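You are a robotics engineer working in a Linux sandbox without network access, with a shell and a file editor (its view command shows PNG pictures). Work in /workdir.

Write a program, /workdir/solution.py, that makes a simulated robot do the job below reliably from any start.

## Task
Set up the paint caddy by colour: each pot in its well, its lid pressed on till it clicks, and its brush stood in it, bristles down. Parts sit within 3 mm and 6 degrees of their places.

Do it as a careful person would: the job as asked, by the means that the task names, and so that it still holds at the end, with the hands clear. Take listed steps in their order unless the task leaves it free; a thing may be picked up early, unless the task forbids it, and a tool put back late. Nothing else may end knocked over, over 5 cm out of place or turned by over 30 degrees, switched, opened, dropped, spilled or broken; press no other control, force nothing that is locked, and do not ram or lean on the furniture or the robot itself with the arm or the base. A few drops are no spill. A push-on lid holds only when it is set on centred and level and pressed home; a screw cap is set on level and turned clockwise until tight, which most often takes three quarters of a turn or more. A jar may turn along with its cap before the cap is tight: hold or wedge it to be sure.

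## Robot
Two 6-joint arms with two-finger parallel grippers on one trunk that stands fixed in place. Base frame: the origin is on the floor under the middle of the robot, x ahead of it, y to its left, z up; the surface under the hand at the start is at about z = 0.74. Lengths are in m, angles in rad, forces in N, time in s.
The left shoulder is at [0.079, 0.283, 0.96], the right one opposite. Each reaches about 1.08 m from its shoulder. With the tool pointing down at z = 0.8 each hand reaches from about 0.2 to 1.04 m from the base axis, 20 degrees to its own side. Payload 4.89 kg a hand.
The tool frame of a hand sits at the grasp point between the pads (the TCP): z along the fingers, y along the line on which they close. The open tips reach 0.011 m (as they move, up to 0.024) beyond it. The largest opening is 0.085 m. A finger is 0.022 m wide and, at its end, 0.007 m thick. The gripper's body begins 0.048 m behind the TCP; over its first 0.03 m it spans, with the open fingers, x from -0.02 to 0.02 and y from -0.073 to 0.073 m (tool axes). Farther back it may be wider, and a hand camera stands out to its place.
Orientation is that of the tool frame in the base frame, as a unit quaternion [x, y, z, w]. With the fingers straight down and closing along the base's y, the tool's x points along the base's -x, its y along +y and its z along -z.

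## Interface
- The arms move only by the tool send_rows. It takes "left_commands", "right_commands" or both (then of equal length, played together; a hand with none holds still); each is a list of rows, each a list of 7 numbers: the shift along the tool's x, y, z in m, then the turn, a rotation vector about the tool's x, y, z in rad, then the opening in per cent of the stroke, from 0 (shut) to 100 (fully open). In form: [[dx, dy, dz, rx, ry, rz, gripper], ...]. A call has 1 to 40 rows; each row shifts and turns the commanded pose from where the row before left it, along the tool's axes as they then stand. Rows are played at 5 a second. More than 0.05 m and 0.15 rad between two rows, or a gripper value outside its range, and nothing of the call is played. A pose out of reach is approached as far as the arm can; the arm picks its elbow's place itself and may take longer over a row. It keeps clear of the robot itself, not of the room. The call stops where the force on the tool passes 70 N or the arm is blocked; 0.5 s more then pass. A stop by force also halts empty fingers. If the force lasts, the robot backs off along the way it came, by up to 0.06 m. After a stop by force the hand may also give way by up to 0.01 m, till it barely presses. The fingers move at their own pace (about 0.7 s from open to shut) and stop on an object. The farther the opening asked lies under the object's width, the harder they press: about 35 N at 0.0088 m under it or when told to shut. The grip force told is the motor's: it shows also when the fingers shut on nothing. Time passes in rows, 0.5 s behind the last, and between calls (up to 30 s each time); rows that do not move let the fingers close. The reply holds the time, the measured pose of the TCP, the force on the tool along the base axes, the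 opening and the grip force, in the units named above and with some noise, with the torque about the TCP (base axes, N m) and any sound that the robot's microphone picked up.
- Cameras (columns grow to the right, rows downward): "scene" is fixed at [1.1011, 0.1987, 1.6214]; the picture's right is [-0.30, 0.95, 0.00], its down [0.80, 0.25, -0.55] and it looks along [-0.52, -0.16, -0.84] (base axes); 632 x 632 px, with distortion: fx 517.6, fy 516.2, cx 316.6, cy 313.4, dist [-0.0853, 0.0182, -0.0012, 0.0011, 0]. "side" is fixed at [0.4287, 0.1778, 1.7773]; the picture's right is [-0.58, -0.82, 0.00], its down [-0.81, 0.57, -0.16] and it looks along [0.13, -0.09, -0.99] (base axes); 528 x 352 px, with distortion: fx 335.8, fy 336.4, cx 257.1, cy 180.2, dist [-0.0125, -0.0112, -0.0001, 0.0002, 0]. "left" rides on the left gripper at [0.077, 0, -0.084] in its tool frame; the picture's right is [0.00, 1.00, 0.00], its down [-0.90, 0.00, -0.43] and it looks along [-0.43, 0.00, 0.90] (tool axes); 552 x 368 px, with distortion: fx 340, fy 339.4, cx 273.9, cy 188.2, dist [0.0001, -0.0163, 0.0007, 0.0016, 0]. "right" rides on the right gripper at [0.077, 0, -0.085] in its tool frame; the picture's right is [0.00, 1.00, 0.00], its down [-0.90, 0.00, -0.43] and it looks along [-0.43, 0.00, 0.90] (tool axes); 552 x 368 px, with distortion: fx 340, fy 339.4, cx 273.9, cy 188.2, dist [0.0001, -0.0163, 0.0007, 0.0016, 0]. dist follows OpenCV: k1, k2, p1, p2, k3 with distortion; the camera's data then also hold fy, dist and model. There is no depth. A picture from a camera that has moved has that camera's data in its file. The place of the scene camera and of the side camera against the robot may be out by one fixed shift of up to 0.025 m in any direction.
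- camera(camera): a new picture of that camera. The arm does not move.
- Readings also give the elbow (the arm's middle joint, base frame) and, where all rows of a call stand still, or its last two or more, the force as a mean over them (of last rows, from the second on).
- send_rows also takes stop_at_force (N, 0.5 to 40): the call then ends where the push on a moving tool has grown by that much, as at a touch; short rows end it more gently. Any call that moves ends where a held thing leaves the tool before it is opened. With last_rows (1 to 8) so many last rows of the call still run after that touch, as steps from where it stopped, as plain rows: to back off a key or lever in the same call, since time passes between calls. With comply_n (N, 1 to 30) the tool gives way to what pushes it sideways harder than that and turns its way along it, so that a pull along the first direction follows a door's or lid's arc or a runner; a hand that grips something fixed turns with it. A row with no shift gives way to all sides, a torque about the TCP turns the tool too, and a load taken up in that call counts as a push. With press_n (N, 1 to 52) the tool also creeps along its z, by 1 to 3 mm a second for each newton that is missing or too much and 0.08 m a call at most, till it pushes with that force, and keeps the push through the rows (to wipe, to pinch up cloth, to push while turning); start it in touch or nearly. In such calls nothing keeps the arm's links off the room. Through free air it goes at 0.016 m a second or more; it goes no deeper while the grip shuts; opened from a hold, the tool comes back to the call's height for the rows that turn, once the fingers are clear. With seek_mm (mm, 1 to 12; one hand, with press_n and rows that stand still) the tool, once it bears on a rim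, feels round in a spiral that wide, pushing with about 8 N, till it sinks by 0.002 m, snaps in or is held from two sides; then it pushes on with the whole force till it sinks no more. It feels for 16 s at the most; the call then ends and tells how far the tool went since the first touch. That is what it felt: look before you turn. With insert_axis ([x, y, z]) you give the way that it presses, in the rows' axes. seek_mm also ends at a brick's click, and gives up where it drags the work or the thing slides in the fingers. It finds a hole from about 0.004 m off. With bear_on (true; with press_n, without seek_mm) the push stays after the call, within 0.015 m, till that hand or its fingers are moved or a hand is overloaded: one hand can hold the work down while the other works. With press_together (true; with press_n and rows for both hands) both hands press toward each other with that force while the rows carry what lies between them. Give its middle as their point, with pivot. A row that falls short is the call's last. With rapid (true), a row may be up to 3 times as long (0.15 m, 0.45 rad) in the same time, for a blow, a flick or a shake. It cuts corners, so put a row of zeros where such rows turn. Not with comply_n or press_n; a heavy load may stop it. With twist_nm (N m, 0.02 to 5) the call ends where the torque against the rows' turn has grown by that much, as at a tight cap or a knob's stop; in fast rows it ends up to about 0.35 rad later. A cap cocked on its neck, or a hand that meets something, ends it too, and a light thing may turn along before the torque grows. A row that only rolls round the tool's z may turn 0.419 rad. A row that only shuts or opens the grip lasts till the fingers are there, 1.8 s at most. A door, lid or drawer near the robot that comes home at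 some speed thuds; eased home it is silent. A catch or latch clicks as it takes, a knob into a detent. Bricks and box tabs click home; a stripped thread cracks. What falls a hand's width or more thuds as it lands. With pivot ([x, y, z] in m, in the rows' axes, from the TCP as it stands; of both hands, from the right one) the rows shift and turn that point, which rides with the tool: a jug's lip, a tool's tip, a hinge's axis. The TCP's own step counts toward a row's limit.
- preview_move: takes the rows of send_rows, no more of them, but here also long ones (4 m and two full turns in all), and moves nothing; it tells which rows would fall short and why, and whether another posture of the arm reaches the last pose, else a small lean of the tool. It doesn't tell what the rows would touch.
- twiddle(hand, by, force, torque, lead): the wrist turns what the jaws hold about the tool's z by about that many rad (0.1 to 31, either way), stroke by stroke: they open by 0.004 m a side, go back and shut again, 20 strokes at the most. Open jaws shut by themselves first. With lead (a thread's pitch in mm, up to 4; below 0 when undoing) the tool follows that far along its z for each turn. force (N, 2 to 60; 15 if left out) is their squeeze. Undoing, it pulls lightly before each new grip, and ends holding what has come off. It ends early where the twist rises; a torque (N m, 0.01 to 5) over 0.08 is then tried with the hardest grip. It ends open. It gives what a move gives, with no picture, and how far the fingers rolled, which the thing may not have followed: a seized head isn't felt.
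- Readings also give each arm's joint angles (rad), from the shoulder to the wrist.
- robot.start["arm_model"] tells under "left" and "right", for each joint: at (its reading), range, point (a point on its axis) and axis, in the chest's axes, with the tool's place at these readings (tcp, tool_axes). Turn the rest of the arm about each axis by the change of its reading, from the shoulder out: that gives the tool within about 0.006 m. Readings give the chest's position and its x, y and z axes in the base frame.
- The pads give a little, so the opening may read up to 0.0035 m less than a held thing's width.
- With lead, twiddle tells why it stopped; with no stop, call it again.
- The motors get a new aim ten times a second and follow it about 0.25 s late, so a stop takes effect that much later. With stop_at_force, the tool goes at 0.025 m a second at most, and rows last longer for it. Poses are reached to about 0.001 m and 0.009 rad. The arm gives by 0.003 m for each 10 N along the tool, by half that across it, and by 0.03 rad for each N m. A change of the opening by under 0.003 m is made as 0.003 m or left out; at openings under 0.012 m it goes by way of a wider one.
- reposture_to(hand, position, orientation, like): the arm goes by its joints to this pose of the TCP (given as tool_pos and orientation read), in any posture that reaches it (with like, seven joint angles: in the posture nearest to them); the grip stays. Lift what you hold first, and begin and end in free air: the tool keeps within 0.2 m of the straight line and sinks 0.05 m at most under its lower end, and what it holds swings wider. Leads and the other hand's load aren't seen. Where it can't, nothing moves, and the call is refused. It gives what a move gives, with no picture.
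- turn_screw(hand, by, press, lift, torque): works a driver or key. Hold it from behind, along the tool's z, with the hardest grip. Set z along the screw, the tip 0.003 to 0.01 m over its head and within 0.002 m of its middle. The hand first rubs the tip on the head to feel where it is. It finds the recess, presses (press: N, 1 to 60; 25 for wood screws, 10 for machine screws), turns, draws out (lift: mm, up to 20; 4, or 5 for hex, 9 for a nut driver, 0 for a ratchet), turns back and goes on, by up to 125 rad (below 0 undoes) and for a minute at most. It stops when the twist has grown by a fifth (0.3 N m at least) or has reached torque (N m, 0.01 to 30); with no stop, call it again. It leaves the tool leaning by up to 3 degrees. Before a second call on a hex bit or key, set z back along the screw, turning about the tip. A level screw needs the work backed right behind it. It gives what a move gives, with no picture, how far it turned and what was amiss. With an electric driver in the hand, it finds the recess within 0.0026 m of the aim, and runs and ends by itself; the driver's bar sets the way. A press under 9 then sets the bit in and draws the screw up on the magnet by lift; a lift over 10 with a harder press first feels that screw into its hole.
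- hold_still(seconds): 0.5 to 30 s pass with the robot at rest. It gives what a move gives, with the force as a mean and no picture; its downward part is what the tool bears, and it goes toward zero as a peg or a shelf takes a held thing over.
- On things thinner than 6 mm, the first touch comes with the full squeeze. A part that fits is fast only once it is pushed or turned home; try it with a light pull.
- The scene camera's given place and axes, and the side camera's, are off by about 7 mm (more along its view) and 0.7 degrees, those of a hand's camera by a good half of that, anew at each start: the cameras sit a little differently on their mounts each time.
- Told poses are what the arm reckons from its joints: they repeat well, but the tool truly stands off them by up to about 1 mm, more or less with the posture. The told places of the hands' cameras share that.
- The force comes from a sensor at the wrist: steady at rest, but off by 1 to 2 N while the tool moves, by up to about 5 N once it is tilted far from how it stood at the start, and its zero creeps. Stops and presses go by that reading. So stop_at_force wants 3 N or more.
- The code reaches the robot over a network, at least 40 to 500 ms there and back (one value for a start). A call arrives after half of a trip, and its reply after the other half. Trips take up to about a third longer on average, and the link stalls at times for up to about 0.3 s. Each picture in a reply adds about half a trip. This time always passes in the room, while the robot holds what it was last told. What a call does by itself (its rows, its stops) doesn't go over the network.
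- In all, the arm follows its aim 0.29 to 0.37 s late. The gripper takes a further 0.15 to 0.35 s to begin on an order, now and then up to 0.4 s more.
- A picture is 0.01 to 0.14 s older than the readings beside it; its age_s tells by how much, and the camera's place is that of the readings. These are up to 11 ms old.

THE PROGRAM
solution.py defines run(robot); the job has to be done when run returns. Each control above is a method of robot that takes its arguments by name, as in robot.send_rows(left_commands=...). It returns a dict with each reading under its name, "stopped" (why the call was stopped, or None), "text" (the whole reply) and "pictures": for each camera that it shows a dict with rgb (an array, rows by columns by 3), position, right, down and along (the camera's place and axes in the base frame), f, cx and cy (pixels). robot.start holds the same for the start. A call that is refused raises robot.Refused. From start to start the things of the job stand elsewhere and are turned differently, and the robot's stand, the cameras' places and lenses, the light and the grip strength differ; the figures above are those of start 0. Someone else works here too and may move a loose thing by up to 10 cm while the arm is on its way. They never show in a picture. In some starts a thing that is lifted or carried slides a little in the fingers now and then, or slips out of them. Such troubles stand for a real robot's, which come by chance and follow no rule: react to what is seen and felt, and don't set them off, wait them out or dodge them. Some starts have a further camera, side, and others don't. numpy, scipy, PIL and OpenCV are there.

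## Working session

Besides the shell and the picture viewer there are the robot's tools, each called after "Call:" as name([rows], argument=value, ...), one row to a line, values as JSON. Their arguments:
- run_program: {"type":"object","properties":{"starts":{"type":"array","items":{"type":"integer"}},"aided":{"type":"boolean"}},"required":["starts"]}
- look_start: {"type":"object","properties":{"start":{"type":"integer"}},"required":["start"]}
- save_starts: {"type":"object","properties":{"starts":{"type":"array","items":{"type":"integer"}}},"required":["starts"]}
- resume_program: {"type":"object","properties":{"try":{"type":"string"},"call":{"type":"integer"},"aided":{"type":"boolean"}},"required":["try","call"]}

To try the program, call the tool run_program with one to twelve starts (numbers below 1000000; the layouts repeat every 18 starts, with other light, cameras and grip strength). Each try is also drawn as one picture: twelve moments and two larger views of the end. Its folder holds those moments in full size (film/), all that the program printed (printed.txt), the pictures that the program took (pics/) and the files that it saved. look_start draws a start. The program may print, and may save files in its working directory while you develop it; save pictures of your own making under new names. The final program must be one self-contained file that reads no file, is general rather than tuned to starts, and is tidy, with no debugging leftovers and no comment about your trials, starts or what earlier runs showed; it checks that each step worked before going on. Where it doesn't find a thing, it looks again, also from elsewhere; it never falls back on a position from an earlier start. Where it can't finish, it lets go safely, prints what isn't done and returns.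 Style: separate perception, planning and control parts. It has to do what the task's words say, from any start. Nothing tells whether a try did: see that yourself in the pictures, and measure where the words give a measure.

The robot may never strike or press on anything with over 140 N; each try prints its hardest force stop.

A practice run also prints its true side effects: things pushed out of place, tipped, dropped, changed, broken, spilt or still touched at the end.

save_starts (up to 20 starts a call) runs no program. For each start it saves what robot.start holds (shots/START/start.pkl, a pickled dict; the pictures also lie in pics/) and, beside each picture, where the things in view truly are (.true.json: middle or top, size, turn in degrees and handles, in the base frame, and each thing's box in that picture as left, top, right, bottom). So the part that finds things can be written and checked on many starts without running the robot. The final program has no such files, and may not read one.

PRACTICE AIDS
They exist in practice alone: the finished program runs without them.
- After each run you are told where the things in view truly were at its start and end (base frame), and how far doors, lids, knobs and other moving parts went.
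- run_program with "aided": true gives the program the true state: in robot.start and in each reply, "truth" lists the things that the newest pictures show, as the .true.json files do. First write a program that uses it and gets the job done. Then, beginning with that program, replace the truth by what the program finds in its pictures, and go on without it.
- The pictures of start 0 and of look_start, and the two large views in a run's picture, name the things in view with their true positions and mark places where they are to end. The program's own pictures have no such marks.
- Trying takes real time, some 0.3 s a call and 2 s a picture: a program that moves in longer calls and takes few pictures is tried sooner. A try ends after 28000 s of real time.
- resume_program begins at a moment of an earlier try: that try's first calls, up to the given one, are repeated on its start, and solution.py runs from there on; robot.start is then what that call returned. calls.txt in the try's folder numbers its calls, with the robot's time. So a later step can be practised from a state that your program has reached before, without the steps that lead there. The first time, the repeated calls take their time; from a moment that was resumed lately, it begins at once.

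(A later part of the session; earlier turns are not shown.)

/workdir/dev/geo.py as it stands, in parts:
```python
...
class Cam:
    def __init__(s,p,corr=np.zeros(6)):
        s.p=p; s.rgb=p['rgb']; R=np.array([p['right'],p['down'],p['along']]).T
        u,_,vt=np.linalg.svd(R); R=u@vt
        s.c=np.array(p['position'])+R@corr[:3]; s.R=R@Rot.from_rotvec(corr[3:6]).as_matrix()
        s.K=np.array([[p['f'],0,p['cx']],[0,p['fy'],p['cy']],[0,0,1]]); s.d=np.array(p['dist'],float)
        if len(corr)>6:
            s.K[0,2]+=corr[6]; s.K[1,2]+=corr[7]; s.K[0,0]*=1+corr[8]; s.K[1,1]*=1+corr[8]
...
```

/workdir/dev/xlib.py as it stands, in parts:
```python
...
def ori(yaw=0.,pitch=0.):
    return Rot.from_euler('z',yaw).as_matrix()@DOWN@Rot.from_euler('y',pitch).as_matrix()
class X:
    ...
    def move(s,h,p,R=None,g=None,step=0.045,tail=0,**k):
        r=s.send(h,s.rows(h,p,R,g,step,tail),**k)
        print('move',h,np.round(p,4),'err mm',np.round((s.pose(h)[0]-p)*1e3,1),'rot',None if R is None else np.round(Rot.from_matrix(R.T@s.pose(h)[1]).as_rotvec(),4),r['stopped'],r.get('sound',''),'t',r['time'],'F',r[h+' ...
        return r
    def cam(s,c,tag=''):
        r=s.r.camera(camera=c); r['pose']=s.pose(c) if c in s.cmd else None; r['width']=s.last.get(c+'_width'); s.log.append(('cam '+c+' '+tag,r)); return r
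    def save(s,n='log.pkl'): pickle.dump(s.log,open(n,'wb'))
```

```bash
cd /workdir; mkdir -p src; cat > src/a_model.py <<'E'
"""Set up the paint caddy by colour: pots into their wells, lids clicked on, brushes stood in.

The file has four parts: the model of the things, perception, planning and control.
Lengths are in metres, angles in radians, forces in newtons; all places are in the base frame.
"""

from dataclasses import dataclass, field, replace

import cv2
import numpy as np
from scipy.spatial.transform import Rotation

# =============================================================================================
# Model
# =============================================================================================

UP = np.array([0.0, 0.0, 1.0])
TABLE_Z = 0.74
COLOURS = ("red", "yellow", "blue", "orange", "green")

CADDY_HALF_SIZE = np.array([0.135, 0.080])
CADDY_HEIGHT = 0.026
RING_RADIUS = 0.034
RACK_HEIGHT = 0.046
RACK_FLOOR = 0.006


class Trouble(Exception):
    """A step did not go as planned."""


@dataclass(frozen=True, eq=False)
class Shape:
    """A round part. Heights count from its foot along its axis."""

    name: str
    height: float
    radius: float
    profile: tuple      # (radius, height) corners of its coloured outside, from the foot up
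    mouth: tuple        # (radius, height, normal of the face round it) of its dark opening
    grip_height: float  # where the pads take it
    seat: float         # height of its foot over the table once it is in place


POT = Shape("pot", 0.055, 0.025, ((0.0235, 0.0), (0.025, 0.0015), (0.025, 0.055)),
            (0.023, 0.055, (0.0, 1.0)), 0.043, 0.006)
LID = Shape("lid", 0.022, 0.0285, ((0.0285, 0.0), (0.0285, 0.020), (0.0265, 0.022)),
            (0.0068, 0.013, (-0.64, 0.77)), 0.013, 0.053)
BRUSH = Shape("brush", 0.142, 0.0085,
              ((0.0057, 0.044), (0.0057, 0.078), (0.0085, 0.099), (0.0085, 0.136), (0.0055, 0.142)),
              (), 0.123, 0.009)


@dataclass(frozen=True, eq=False)
class Pose:
    """Place and axes (as columns) of a tool."""

    position: np.ndarray
    axes: np.ndarray

    def shifted(self, by):
        return Pose(self.position + by, self.axes)


@dataclass(frozen=True, eq=False)
class Part:
    """A pot, lid or brush somewhere."""

    shape: Shape
    colour: str
    foot: np.ndarray
    axis: np.ndarray = field(default_factory=UP.copy)

    def __str__(self):
        return f"{self.colour} {self.shape.name}"

    @property
    def key(self):
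        return self.shape, self.colour

    @property
    def middle(self):
        return self.at(self.shape.height / 2)

    @property
    def tilt(self):
        return angle_between(self.axis, UP)

    def at(self, height):
        return self.foot + height * self.axis

    def carried(self, start, end):
        """Where the part gets to when a tool that holds it goes from start to end."""
        turn = end.axes @ start.axes.T
        return replace(self, foot=end.position + turn @ (self.foot - start.position),
                       axis=turn @ self.axis)


def dot(a, b):
    return np.sum(a * b, axis=-1)


def norm(v):
    return np.linalg.norm(v, axis=-1)


def unit(v):
    return v / (norm(v)[..., None] + 1e-12)


def level(v):
    return v * [1.0, 1.0, 0.0]


def angle_between(a, b):
    return np.arccos(np.clip(dot(a, b), -1.0, 1.0))


def wrapped(angle):
    return (angle + np.pi) % (2 * np.pi) - np.pi


def turn_by(vector):
    return Rotation.from_rotvec(vector).as_matrix()


def turn_onto(a, b):
    """The least turn that takes direction a to direction b."""
    about = np.cross(a, b)
    if norm(about) < 1e-9:
        about = np.cross(a, [1.0, 0.0, 0.0])
    return turn_by(unit(about) * angle_between(a, b))


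def circle(count):
    """Unit vectors evenly round the vertical."""
    angles = np.arange(count) * 2 * np.pi / count
    return np.stack([np.cos(angles), np.sin(angles), np.zeros(count)], axis=-1)


def grid(*ranges):
    return np.stack(np.meshgrid(*ranges, indexing="ij"), axis=-1).reshape(-1, len(ranges))


def tip_depth(width):
    """How far the finger tips reach beyond the TCP at an opening."""
    link = 0.057
    sine = 0.652 - (0.085 - width) / (2 * link)
    return 0.011 + link * (np.sqrt(1 - sine ** 2) - np.sqrt(1 - 0.652 ** 2))

E
cat > src/b_see.py <<'E'

# =============================================================================================
# Perception
# =============================================================================================

WOOD, PLAIN, HIDDEN = 5, 6, 7
HUES = {"red": (-20, 7), "orange": (7, 25), "yellow": (41, 70), "green": (90, 165),
        "blue": (200, 250)}
FULL_BRIGHTNESS = {"red": 0.96, "orange": 1.17, "yellow": 1.2, "green": 0.7, "blue": 1.03}


class View:
    """A hand camera's picture, white-balanced and sorted into colours."""

    def __init__(self, picture, tool, width, mount, white=None):
        self.tool = tool
        self.focal = np.array([picture["f"], picture.get("fy", picture["f"])])
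        self.centre = np.array([picture["cx"], picture["cy"]])
        self.distortion = np.array(picture.get("dist", np.zeros(5)), float)
        u, _, vt = np.linalg.svd(np.array([picture[k] for k in ("right", "down", "along")]).T)
        self.told = Pose(np.array(picture["position"], float), u @ vt)
        self.remount(mount)

        rgb = picture["rgb"].astype(np.float32)
        self.white = self._white(rgb, white)
        self.rgb = cv2.GaussianBlur(rgb, (0, 0), 0.6) / self.white
        self.brightness = self.rgb.max(axis=2)
        self.labels = self._labels(width)

    def remount(self, mount):
        """Correct the told camera pose by a shift and a turn in its own axes."""
        self.eye = self.told.position + self.told.axes @ mount[:3]
        self.axes = self.told.axes @ turn_by(mount[3:])

    @staticmethod
    def _white(rgb, before):
        pixels = rgb[::4, ::4].reshape(-1, 3)
        top = pixels.max(axis=1)
        grey = pixels[(pixels.min(axis=1) > 0.78 * top) & (top > 70)]
        if before is None:
            return np.median(grey if len(grey) else pixels, axis=0)
        if len(grey) < 0.2 * len(pixels):
            return before
        return before * np.median(grey / before)

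    def _labels(self, width):
        hue, saturation, value = cv2.split(
            cv2.cvtColor(cv2.GaussianBlur(self.rgb, (0, 0), 0.6), cv2.COLOR_RGB2HSV))
        hue = np.where(hue > 300, hue - 360, hue)
        labels = np.full(hue.shape, PLAIN, np.uint8)
        labels[self._fingers(width)] = HIDDEN
        tinted = (saturation > 0.25) & (saturation * value > 0.06)
        labels[tinted & (hue > 25) & (hue < 45)] = WOOD
        for index, colour in enumerate(COLOURS):
            low, high = HUES[colour]
            least = 0.47 if colour == "yellow" else 0.33
            labels[tinted & (hue > low) & (hue <= high) & (saturation > least)] = index
        return labels

    def _fingers(self, width):
        mask = np.zeros(self.rgb.shape[:2], np.uint8)
        tip, half = tip_depth(width), width / 2
        pad = grid((-0.014, 0.014), (half - 0.003, half + 0.015), (tip - 0.04, tip + 0.004))
        link = grid((-0.02, 0.02), (half - 0.003, half + 0.04), (tip - 0.065, tip - 0.032))
        for box in (pad, link):
            for side in (-1, 1):
                corners = self.tool.position + (box * [1, side, 1]) @ self.tool.axes.T
                cv2.fillConvexPoly(mask, cv2.convexHull(self.project(corners).astype(np.int32)), 1)
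        return mask > 0

    def project(self, points):
        local = (points - self.eye) @ self.axes
        flat = np.clip(local[..., :2] / np.maximum(local[..., 2:], 1e-3), -1.5, 1.5)
        x, y = flat[..., 0], flat[..., 1]
        k1, k2, p1, p2, k3 = self.distortion
        r2 = x * x + y * y
        scale = 1 + r2 * (k1 + r2 * (k2 + r2 * k3))
        bent = np.stack([x * scale + 2 * p1 * x * y + p2 * (r2 + 2 * x * x),
                         y * scale + 2 * p2 * x * y + p1 * (r2 + 2 * y * y)], axis=-1)
        return bent * self.focal + self.centre

    def rays(self, pixels):
        matrix = np.eye(3)
        matrix[[0, 1], [0, 1]], matrix[:2, 2] = self.focal, self.centre
        flat = cv2.undistortPoints(np.asarray(pixels, float).reshape(-1, 1, 2), matrix,
                                   self.distortion).reshape(-1, 2)
        return unit(np.c_[flat, np.ones(len(flat))] @ self.axes.T)

    def onto_height(self, pixels, z):
        rays = self.rays(pixels)
        return self.eye + rays * ((z - self.eye[2]) / np.minimum(rays[:, 2:], -0.05))

    def pixel_size(self, points):
        """Metres for each pixel at these points."""
        return np.maximum((points - self.eye) @ self.axes[:, 2], 1e-3) / self.focal[0]

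    def _lookup(self, image, points, outside):
        column, row = np.moveaxis(np.rint(self.project(points)).astype(int), -1, 0)
        height, width = image.shape
        inside = (column > 0) & (column < width - 1) & (row > 0) & (row < height - 1)
        return np.where(inside, image[row.clip(0, height - 1), column.clip(0, width - 1)], outside)

    def labels_at(self, points):
        return self._lookup(self.labels, points, HIDDEN)

    def brightness_at(self, points):
        return self._lookup(self.brightness, points, 0.0)

    def rgb_at(self, points):
        pixels = self.project(points).astype(np.float32)
        return cv2.remap(self.rgb, pixels[..., 0], pixels[..., 1], cv2.INTER_CUBIC,
                         borderMode=cv2.BORDER_REPLICATE)

    def blobs(self, colour, least=60):
        """The pixels (column, row) of each patch of a colour."""
        mask = (self.labels == COLOURS.index(colour)).astype(np.uint8)
        mask = cv2.morphologyEx(mask, cv2.MORPH_OPEN, np.ones((3, 3), np.uint8))
        count, numbers, stats, _ = cv2.connectedComponentsWithStats(mask)
        return [np.argwhere(numbers == n)[:, ::-1] for n in range(1, count)
                if stats[n, cv2.CC_STAT_AREA] >= least]


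# ---- edges ----------------------------------------------------------------------------------

@dataclass
class Edges:
    """Points where a picture should show an edge, and the way across it, outward."""

    points: np.ndarray
    across: np.ndarray
    valid: np.ndarray


def _edges(eye, points, tangents, outward, valid):
    across = unit(np.cross(points - eye, tangents))
    return Edges(points, across * np.sign(dot(across, outward))[..., None], valid)


def _eye_frame(feet, axes, eye):
    """The eye's height and distance from each axis, and directions round it from the eye's side."""
    height = dot(eye - feet, axes)
    sideways = eye - feet - height[:, None] * axes + 1e-7 * np.cross(axes, [0.3, 0.9, 0.1])
    toward = unit(sideways)
    beside = np.cross(axes, toward)

    def directions(azimuths):
        cos, sin = np.cos(azimuths)[..., None], np.sin(azimuths)[..., None]
        return (cos * toward[:, None] + sin * beside[:, None],
                cos * beside[:, None] - sin * toward[:, None])

    return height[:, None], norm(sideways)[:, None], directions


def outline_edges(shape, feet, axes, eye, count):
    """The silhouette of a shape in each of several poses."""
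    height, distance, directions = _eye_frame(feet, axes, eye)
    foot, axis = feet[:, None], axes[:, None]
    corners = np.array(shape.profile)
    slopes = unit(np.diff(corners, axis=0))
    normals = np.vstack([(0, -1), slopes[:, ::-1] * (1, -1), (0, 1)])
    pieces = []

    for (r, h), below, above in zip(corners, normals[:-1], normals[1:]):
        steps = max(8, int(count * np.sqrt(r / 0.025)))
        azimuths = (np.arange(steps)[None] + 0.5) * 2 * np.pi / steps
        radial, tangent = directions(azimuths)
        facing = [n[0] * (distance * np.cos(azimuths) - r) + n[1] * (height - h) > 0
                  for n in (below, above)]
        outward = (below + above)[0] * radial + (below + above)[1] * axis
        pieces.append((foot + r * radial + h * axis, tangent, outward, facing[0] != facing[1]))

    for start, end, slope, n in zip(corners[:-1], corners[1:], slopes, normals[1:-1]):
        steps = int(norm(end - start) * count / 0.2)
        if steps:
            r, h = (start + np.outer((np.arange(steps) + 0.5) / steps, end - start)).T
            cosine = (n[0] * r - n[1] * (height - h)) / (n[0] * distance)
            for side in (-1, 1):
                radial, _ = directions(side * np.arccos(np.clip(cosine, -1, 1)))
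                pieces.append((foot + r[:, None] * radial + h[:, None] * axis,
                               slope[0] * radial + slope[1] * axis,
                               n[0] * radial + n[1] * axis, np.abs(cosine) < 1))
    return _edges(eye, *(np.concatenate(column, axis=1) for column in zip(*pieces)))


def mouth_edges(shape, feet, axes, eye, count):
    """The rim of a shape's dark opening in each of several poses."""
    height, distance, directions = _eye_frame(feet, axes, eye)
    r, h, n = shape.mouth
    azimuths = (np.arange(count)[None] + 0.5) * 2 * np.pi / count
    radial, tangent = directions(azimuths)
    facing = n[0] * (distance * np.cos(azimuths) - r) + n[1] * (height - h)
    return _edges(eye, feet[:, None] + r * radial + h * axes[:, None], tangent, radial,
                  facing > 0.05 * np.hypot(height, distance))


def ring_edges(centre, eye, count=48):
    radial = circle(count)[None]
    return _edges(eye, centre + RING_RADIUS * radial, np.cross(UP, radial), radial,
                  np.ones((1, count), bool))


def trace(view, edges, colour, reach, kind):
    """Seek the real edge up to reach pixels across each expected one.

    kind is "outline" (the colour ends), "ring" (it gives way to wood) or "mouth" (dark to light).
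    Gives the points and directions where one was found, how many metres outward it lies,
    and how many points were in view.
    """
    points, across = edges.points[edges.valid], edges.across[edges.valid]
    if not len(points):
        return points, across, np.zeros(0), 0
    step, gap = 0.5, 4
    offsets = np.arange(-reach - gap * step, reach + (gap + 0.5) * step, step)
    size = view.pixel_size(points)
    lines = points[:, None] + (offsets * size[:, None])[..., None] * across[:, None]
    rgb, labels = view.rgb_at(lines), view.labels_at(lines)
    change = rgb[:, gap + 2:2 - gap] - rgb[:, gap - 2:-gap - 2]
    inner, outer = labels[:, :-2 * gap], labels[:, 2 * gap:]
    index = COLOURS.index(colour)
    if kind == "mouth":
        strength, allowed = change.sum(axis=2) / np.sqrt(3), (inner != HIDDEN) & (outer != HIDDEN)
    elif kind == "ring":
        strength, allowed = norm(change), (inner == index) & (outer == WOOD)
    else:
        strength, allowed = norm(change), (inner == index) & (outer != index) & (outer != HIDDEN)

    before, here, after = strength[:, :-2], strength[:, 1:-1], strength[:, 2:]
    peaks = (here >= before) & (here > after) & (here > 0.045) & allowed[:, 1:-1]
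    nearness = 1 / (1 + (offsets[gap + 1:-gap - 1] / reach) ** 2)
    best = np.arange(len(points)), np.argmax(peaks * here * nearness, axis=1)
    between = 0.5 * (before - after)[best] / np.minimum((before - 2 * here + after)[best], -1e-9)
    found = peaks[best]
    distance = (offsets[gap + 1 + best[1]] + step * between) * size
    middle = len(offsets) // 2
    in_view = np.all(labels[:, middle - gap:middle + gap + 1] != HIDDEN, axis=1)
    return points[found], across[found], distance[found], int(in_view.sum())


def robust_step(jacobian, misfit, spread, so_far, tolerance):
    """Least-squares step that ignores outliers; misfits are in pixels, spread is the prior's."""
    step, weights = np.zeros(len(spread)), np.ones(len(misfit))
    prior = 0.3 / np.asarray(spread) ** 2
    for _ in range(8):
        weighted = jacobian.T * weights
        step = np.linalg.solve(weighted @ jacobian + np.diag(prior),
                               weighted @ misfit - prior * so_far)
        weights = 1 / (1 + ((misfit - jacobian @ step) / tolerance) ** 2) ** 2
    return step, misfit - jacobian @ step


# ---- pots, lids and brushes -----------------------------------------------------------------

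STANDING = (0.01, 0.01, 1e-6, 1e-6, 1e-6, 1e-6)
ANY_POSE = (0.01, 0.01, 0.01, 0.2, 0.2, 0.2)


@dataclass
class Sighting:
    """A fitted part, and the shares of its outline and its mouth that the pictures confirm."""

    part: Part
    outline: float
    mouth: float


def fit_part(views, part, spread, axes=np.eye(3), reaches=(6, 4, 2.5, 2.5)):
    """Move a part onto its edges; spread says how freely it shifts and turns about the axes."""
    kinds = [("outline", outline_edges, 1.0)] + [("mouth", mouth_edges, 1.5)] * bool(part.shape.mouth)
    so_far = np.zeros(6)
    for reach in reaches:
        pivot = part.at(part.shape.grip_height)
        rows, misfits, origins, in_view = [], [], [], {"outline": 0, "mouth": 0}
        for view in views:
            for kind, expected, weight in kinds:
                edges = expected(part.shape, part.foot[None], part.axis[None], view.eye, 48)
                points, across, distance, count = trace(view, edges, part.colour, reach, kind)
                scale = weight / view.pixel_size(points)
                rows.append(np.c_[across @ axes, np.cross(points - pivot, across) @ axes]
                            * scale[:, None])
                misfits.append(distance * scale)
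                origins += [kind] * len(points)
                in_view[kind] += count
        step, left = robust_step(np.vstack(rows), np.concatenate(misfits), spread, so_far,
                                 0.4 * reach)
        so_far += step
        turn = turn_by(axes @ step[3:])
        part = replace(part, foot=pivot + axes @ step[:3] + turn @ (part.foot - pivot),
                       axis=turn @ part.axis)
    confirmed = np.array(origins, str)[np.abs(left) < 1.5]
    return Sighting(part, *(np.sum(confirmed == kind) / max(in_view[kind], 30 * len(views))
                            for kind in ("outline", "mouth")))


def likeness(view, shape, colour, feet, axes):
    """How well the picture's colours agree with each pose of a part, up to 1, and how much of
    the part is in view."""
    index = COLOURS.index(colour)
    edges = outline_edges(shape, feet, axes, view.eye, 14)
    margin = np.maximum(0.0025, 2.2 * view.pixel_size(edges.points))[..., None] * edges.across
    inner, outer = view.labels_at(edges.points - margin), view.labels_at(edges.points + margin)
    seen = edges.valid & (inner != HIDDEN) & (outer != HIDDEN)
    agree = np.sum(seen * ((inner == index) * 1.0 - (outer == index)), axis=1)
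    total = edges.valid.sum(axis=1)
    return agree / np.maximum(seen.sum(axis=1), 0.6 * total), seen.sum(axis=1) / total


def mouth_darkness(view, part):
    """Brightness of a part's opening, as a share of that of its colour in full light."""
    radius, height, _ = part.shape.mouth
    spots = part.at(height) + 0.5 * radius * circle(8) @ turn_onto(UP, part.axis).T
    return np.median(view.brightness_at(spots)) / FULL_BRIGHTNESS[part.colour]


def convincing(view, sighting):
    """Whether an upright part is really what the picture shows."""
    part = sighting.part
    if part.shape is BRUSH:
        return sighting.outline > 0.6
    if sighting.outline < 0.35 or sighting.mouth < 0.45:
        return False
    return mouth_darkness(view, part) < 0.6


def find_upright(view, shape, colour, z, near=None, within=0.13):
    """The likeliest upright part with its foot at height z, best first."""
    found = []
    sighted_at = z + (shape.profile[0][1] + shape.height) / 2
    for pixels in view.blobs(colour):
        places = view.onto_height(pixels[::max(1, len(pixels) // 3000)], sighted_at)[:, :2]
        if near is not None:
            places = places[norm(places - near[:2]) < within]
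        if len(places) < 30:
            continue
        cell = 0.002 if shape is BRUSH else 0.003
        places = np.unique(np.rint(places / cell), axis=0) * cell
        if not 12 < len(places) < 5000:
            continue
        feet = np.c_[places, np.full(len(places), z)]
        score, _ = likeness(view, shape, colour, feet, np.tile(UP, (len(feet), 1)))
        if score.max() > 0.45:
            sighting = fit_part([view], Part(shape, colour, feet[score.argmax()]), STANDING)
            if convincing(view, sighting):
                found.append(sighting)
    return sorted(found, key=lambda s: -s.outline - s.mouth)


# ---- the caddy ------------------------------------------------------------------------------

def ring_maps(view, z, cell=0.003):
    """For each colour, how much each place at height z looks like the middle of its ring."""
    xs, ys = np.arange(0.3, 1.15, cell), np.arange(-0.6, 0.6, cell)
    places = grid(xs, ys, [z]).reshape(len(xs), len(ys), 3)
    labels = view.labels_at(places)
    offsets = np.arange(-15, 16) * cell
    radius = np.hypot(*np.meshgrid(offsets, offsets))

    def share(label, low, high):
        band = ((radius > low) & (radius < high)).astype(np.float32)
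        return cv2.filter2D((labels == label).astype(np.float32), -1, band / band.sum())

    wood = share(WOOD, RING_RADIUS + 0.002, RING_RADIUS + 0.008)
    return places, {colour: wood * share(index, RING_RADIUS - 0.007, RING_RADIUS - 0.001)
                    for index, colour in enumerate(COLOURS)}


def find_wells(views, z):
    """The middle of each colour's ring, where one shows clearly."""
    wells, best = {}, dict.fromkeys(COLOURS, 0.5)
    for view in views:
        places, maps = ring_maps(view, z)
        for colour, scores in maps.items():
            if scores.max() > best[colour]:
                best[colour] = scores.max()
                wells[colour] = places.reshape(-1, 3)[scores.argmax()]
    return wells


def calibrate(views, wells):
    """Fit a hand camera's mount and the wells together to the rings, seen from several sides.

    Gives the mount, the wells, and for each view the share of the rings' edges that it confirms.
    """
    spread = np.r_[[0.005] * 3, [0.008] * 3, 0.005, [0.02] * 10]
    values = np.zeros(len(spread))
    for reach in (10, 6, 4, 2.5, 2.5):
        rows, misfits, origins, in_view = [], [], [], np.zeros(len(views))
        for number, view in enumerate(views):
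            view.remount(values[:6])
            for index, colour in enumerate(COLOURS):
                own = slice(7 + 2 * index, 9 + 2 * index)
                edges = ring_edges(wells[colour] + np.r_[values[own], values[6]], view.eye)
                points, across, distance, count = trace(view, edges, colour, reach, "ring")
                row = np.zeros((len(points), len(spread)))
                row[:, :3] = -across @ view.axes
                row[:, 3:6] = -np.cross(points - view.eye, across) @ view.axes
                row[:, 6], row[:, own] = across[:, 2], across[:, :2]
                size = view.pixel_size(points)
                rows.append(row / size[:, None])
                misfits.append(distance / size)
                origins += [number] * len(points)
                in_view[number] += count
        step, left = robust_step(np.vstack(rows), np.concatenate(misfits), spread, values,
                                 0.4 * reach)
        values += step
    confirmed = np.bincount(np.array(origins, int)[np.abs(left) < 1], minlength=len(views))
    fitted = {colour: wells[colour] + np.r_[values[7 + 2 * index:9 + 2 * index], values[6]]
              for index, colour in enumerate(COLOURS)}
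    return values[:6], fitted, confirmed / np.maximum(in_view, 60)


# ---- the instruction card -------------------------------------------------------------------

def triangulate_marks(first, second):
    """Places of the distinct marks that two pictures share."""
    sift = cv2.SIFT_create(contrastThreshold=0.02)
    features = [sift.detectAndCompute((view.rgb.mean(axis=2) * 170).clip(0, 255).astype(np.uint8),
                                      (view.labels != HIDDEN).astype(np.uint8))
                for view in (first, second)]
    (marks_a, codes_a), (marks_b, codes_b) = features
    if min(len(marks_a), len(marks_b)) < 2:
        return np.zeros((0, 3))
    pairs = [best for best, other in cv2.BFMatcher().knnMatch(codes_a, codes_b, k=2)
             if best.distance < 0.8 * other.distance]
    if not pairs:
        return np.zeros((0, 3))
    a = first.rays([marks_a[pair.queryIdx].pt for pair in pairs])
    b = second.rays([marks_b[pair.trainIdx].pt for pair in pairs])
    base, normal = second.eye - first.eye, np.cross(a, b)
    range_a = dot(np.cross(base, b), normal) / (dot(normal, normal) + 1e-12)
    meet = (np.abs(dot(base, unit(normal))) < 0.003) & (range_a > 0.12) & (range_a < 1.0)
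    return (first.eye + a * range_a[:, None])[meet]


def find_card(marks):
    """The marks on the largest steep face that stands over the table, and its normal, or None."""
    marks = marks[(marks[:, 2] > TABLE_Z + 0.02) & (np.abs(marks[:, 1]) < 0.65) & (marks[:, 0] < 1.4)]
    if len(marks) < 12:
        return None
    a, b, c = marks[np.random.default_rng(0).integers(len(marks), size=(3, 600))]
    normals = unit(np.cross(b - a, c - a))
    on_face = np.abs(marks @ normals.T - dot(a, normals)) < 0.007
    steep = (np.abs(normals[:, 2]) < 0.7) & (norm(normals) > 0.5)
    face = marks[on_face[:, np.argmax(on_face.sum(axis=0) * steep)]]
    if len(face) < 12:
        return None
    normal = np.linalg.svd(face - face.mean(axis=0), full_matrices=False)[2][2]
    return face, normal * -np.sign(normal @ level(face.mean(axis=0)))

E
cat > dev/x7.py <<'E'
def both(x,pl,pr,Rl,Rr):
    x.move('left',pl,Rl); x.move('right',pr,Rr)
def run(robot):
    x=X(robot)
    for (px,py,lean) in [(0.60,0.30,0.3),(0.70,0.30,0.0),(0.70,0.17,0.0)]:
        both(x,[px,py,1.15],[px,-py,1.15],ori(0,lean),ori(0,lean))
        x.cam('left','survey'); x.cam('right','survey')
    x.save()
E
cat dev/xlib.py dev/x7.py > solution.py
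```

```text
(no output)
```

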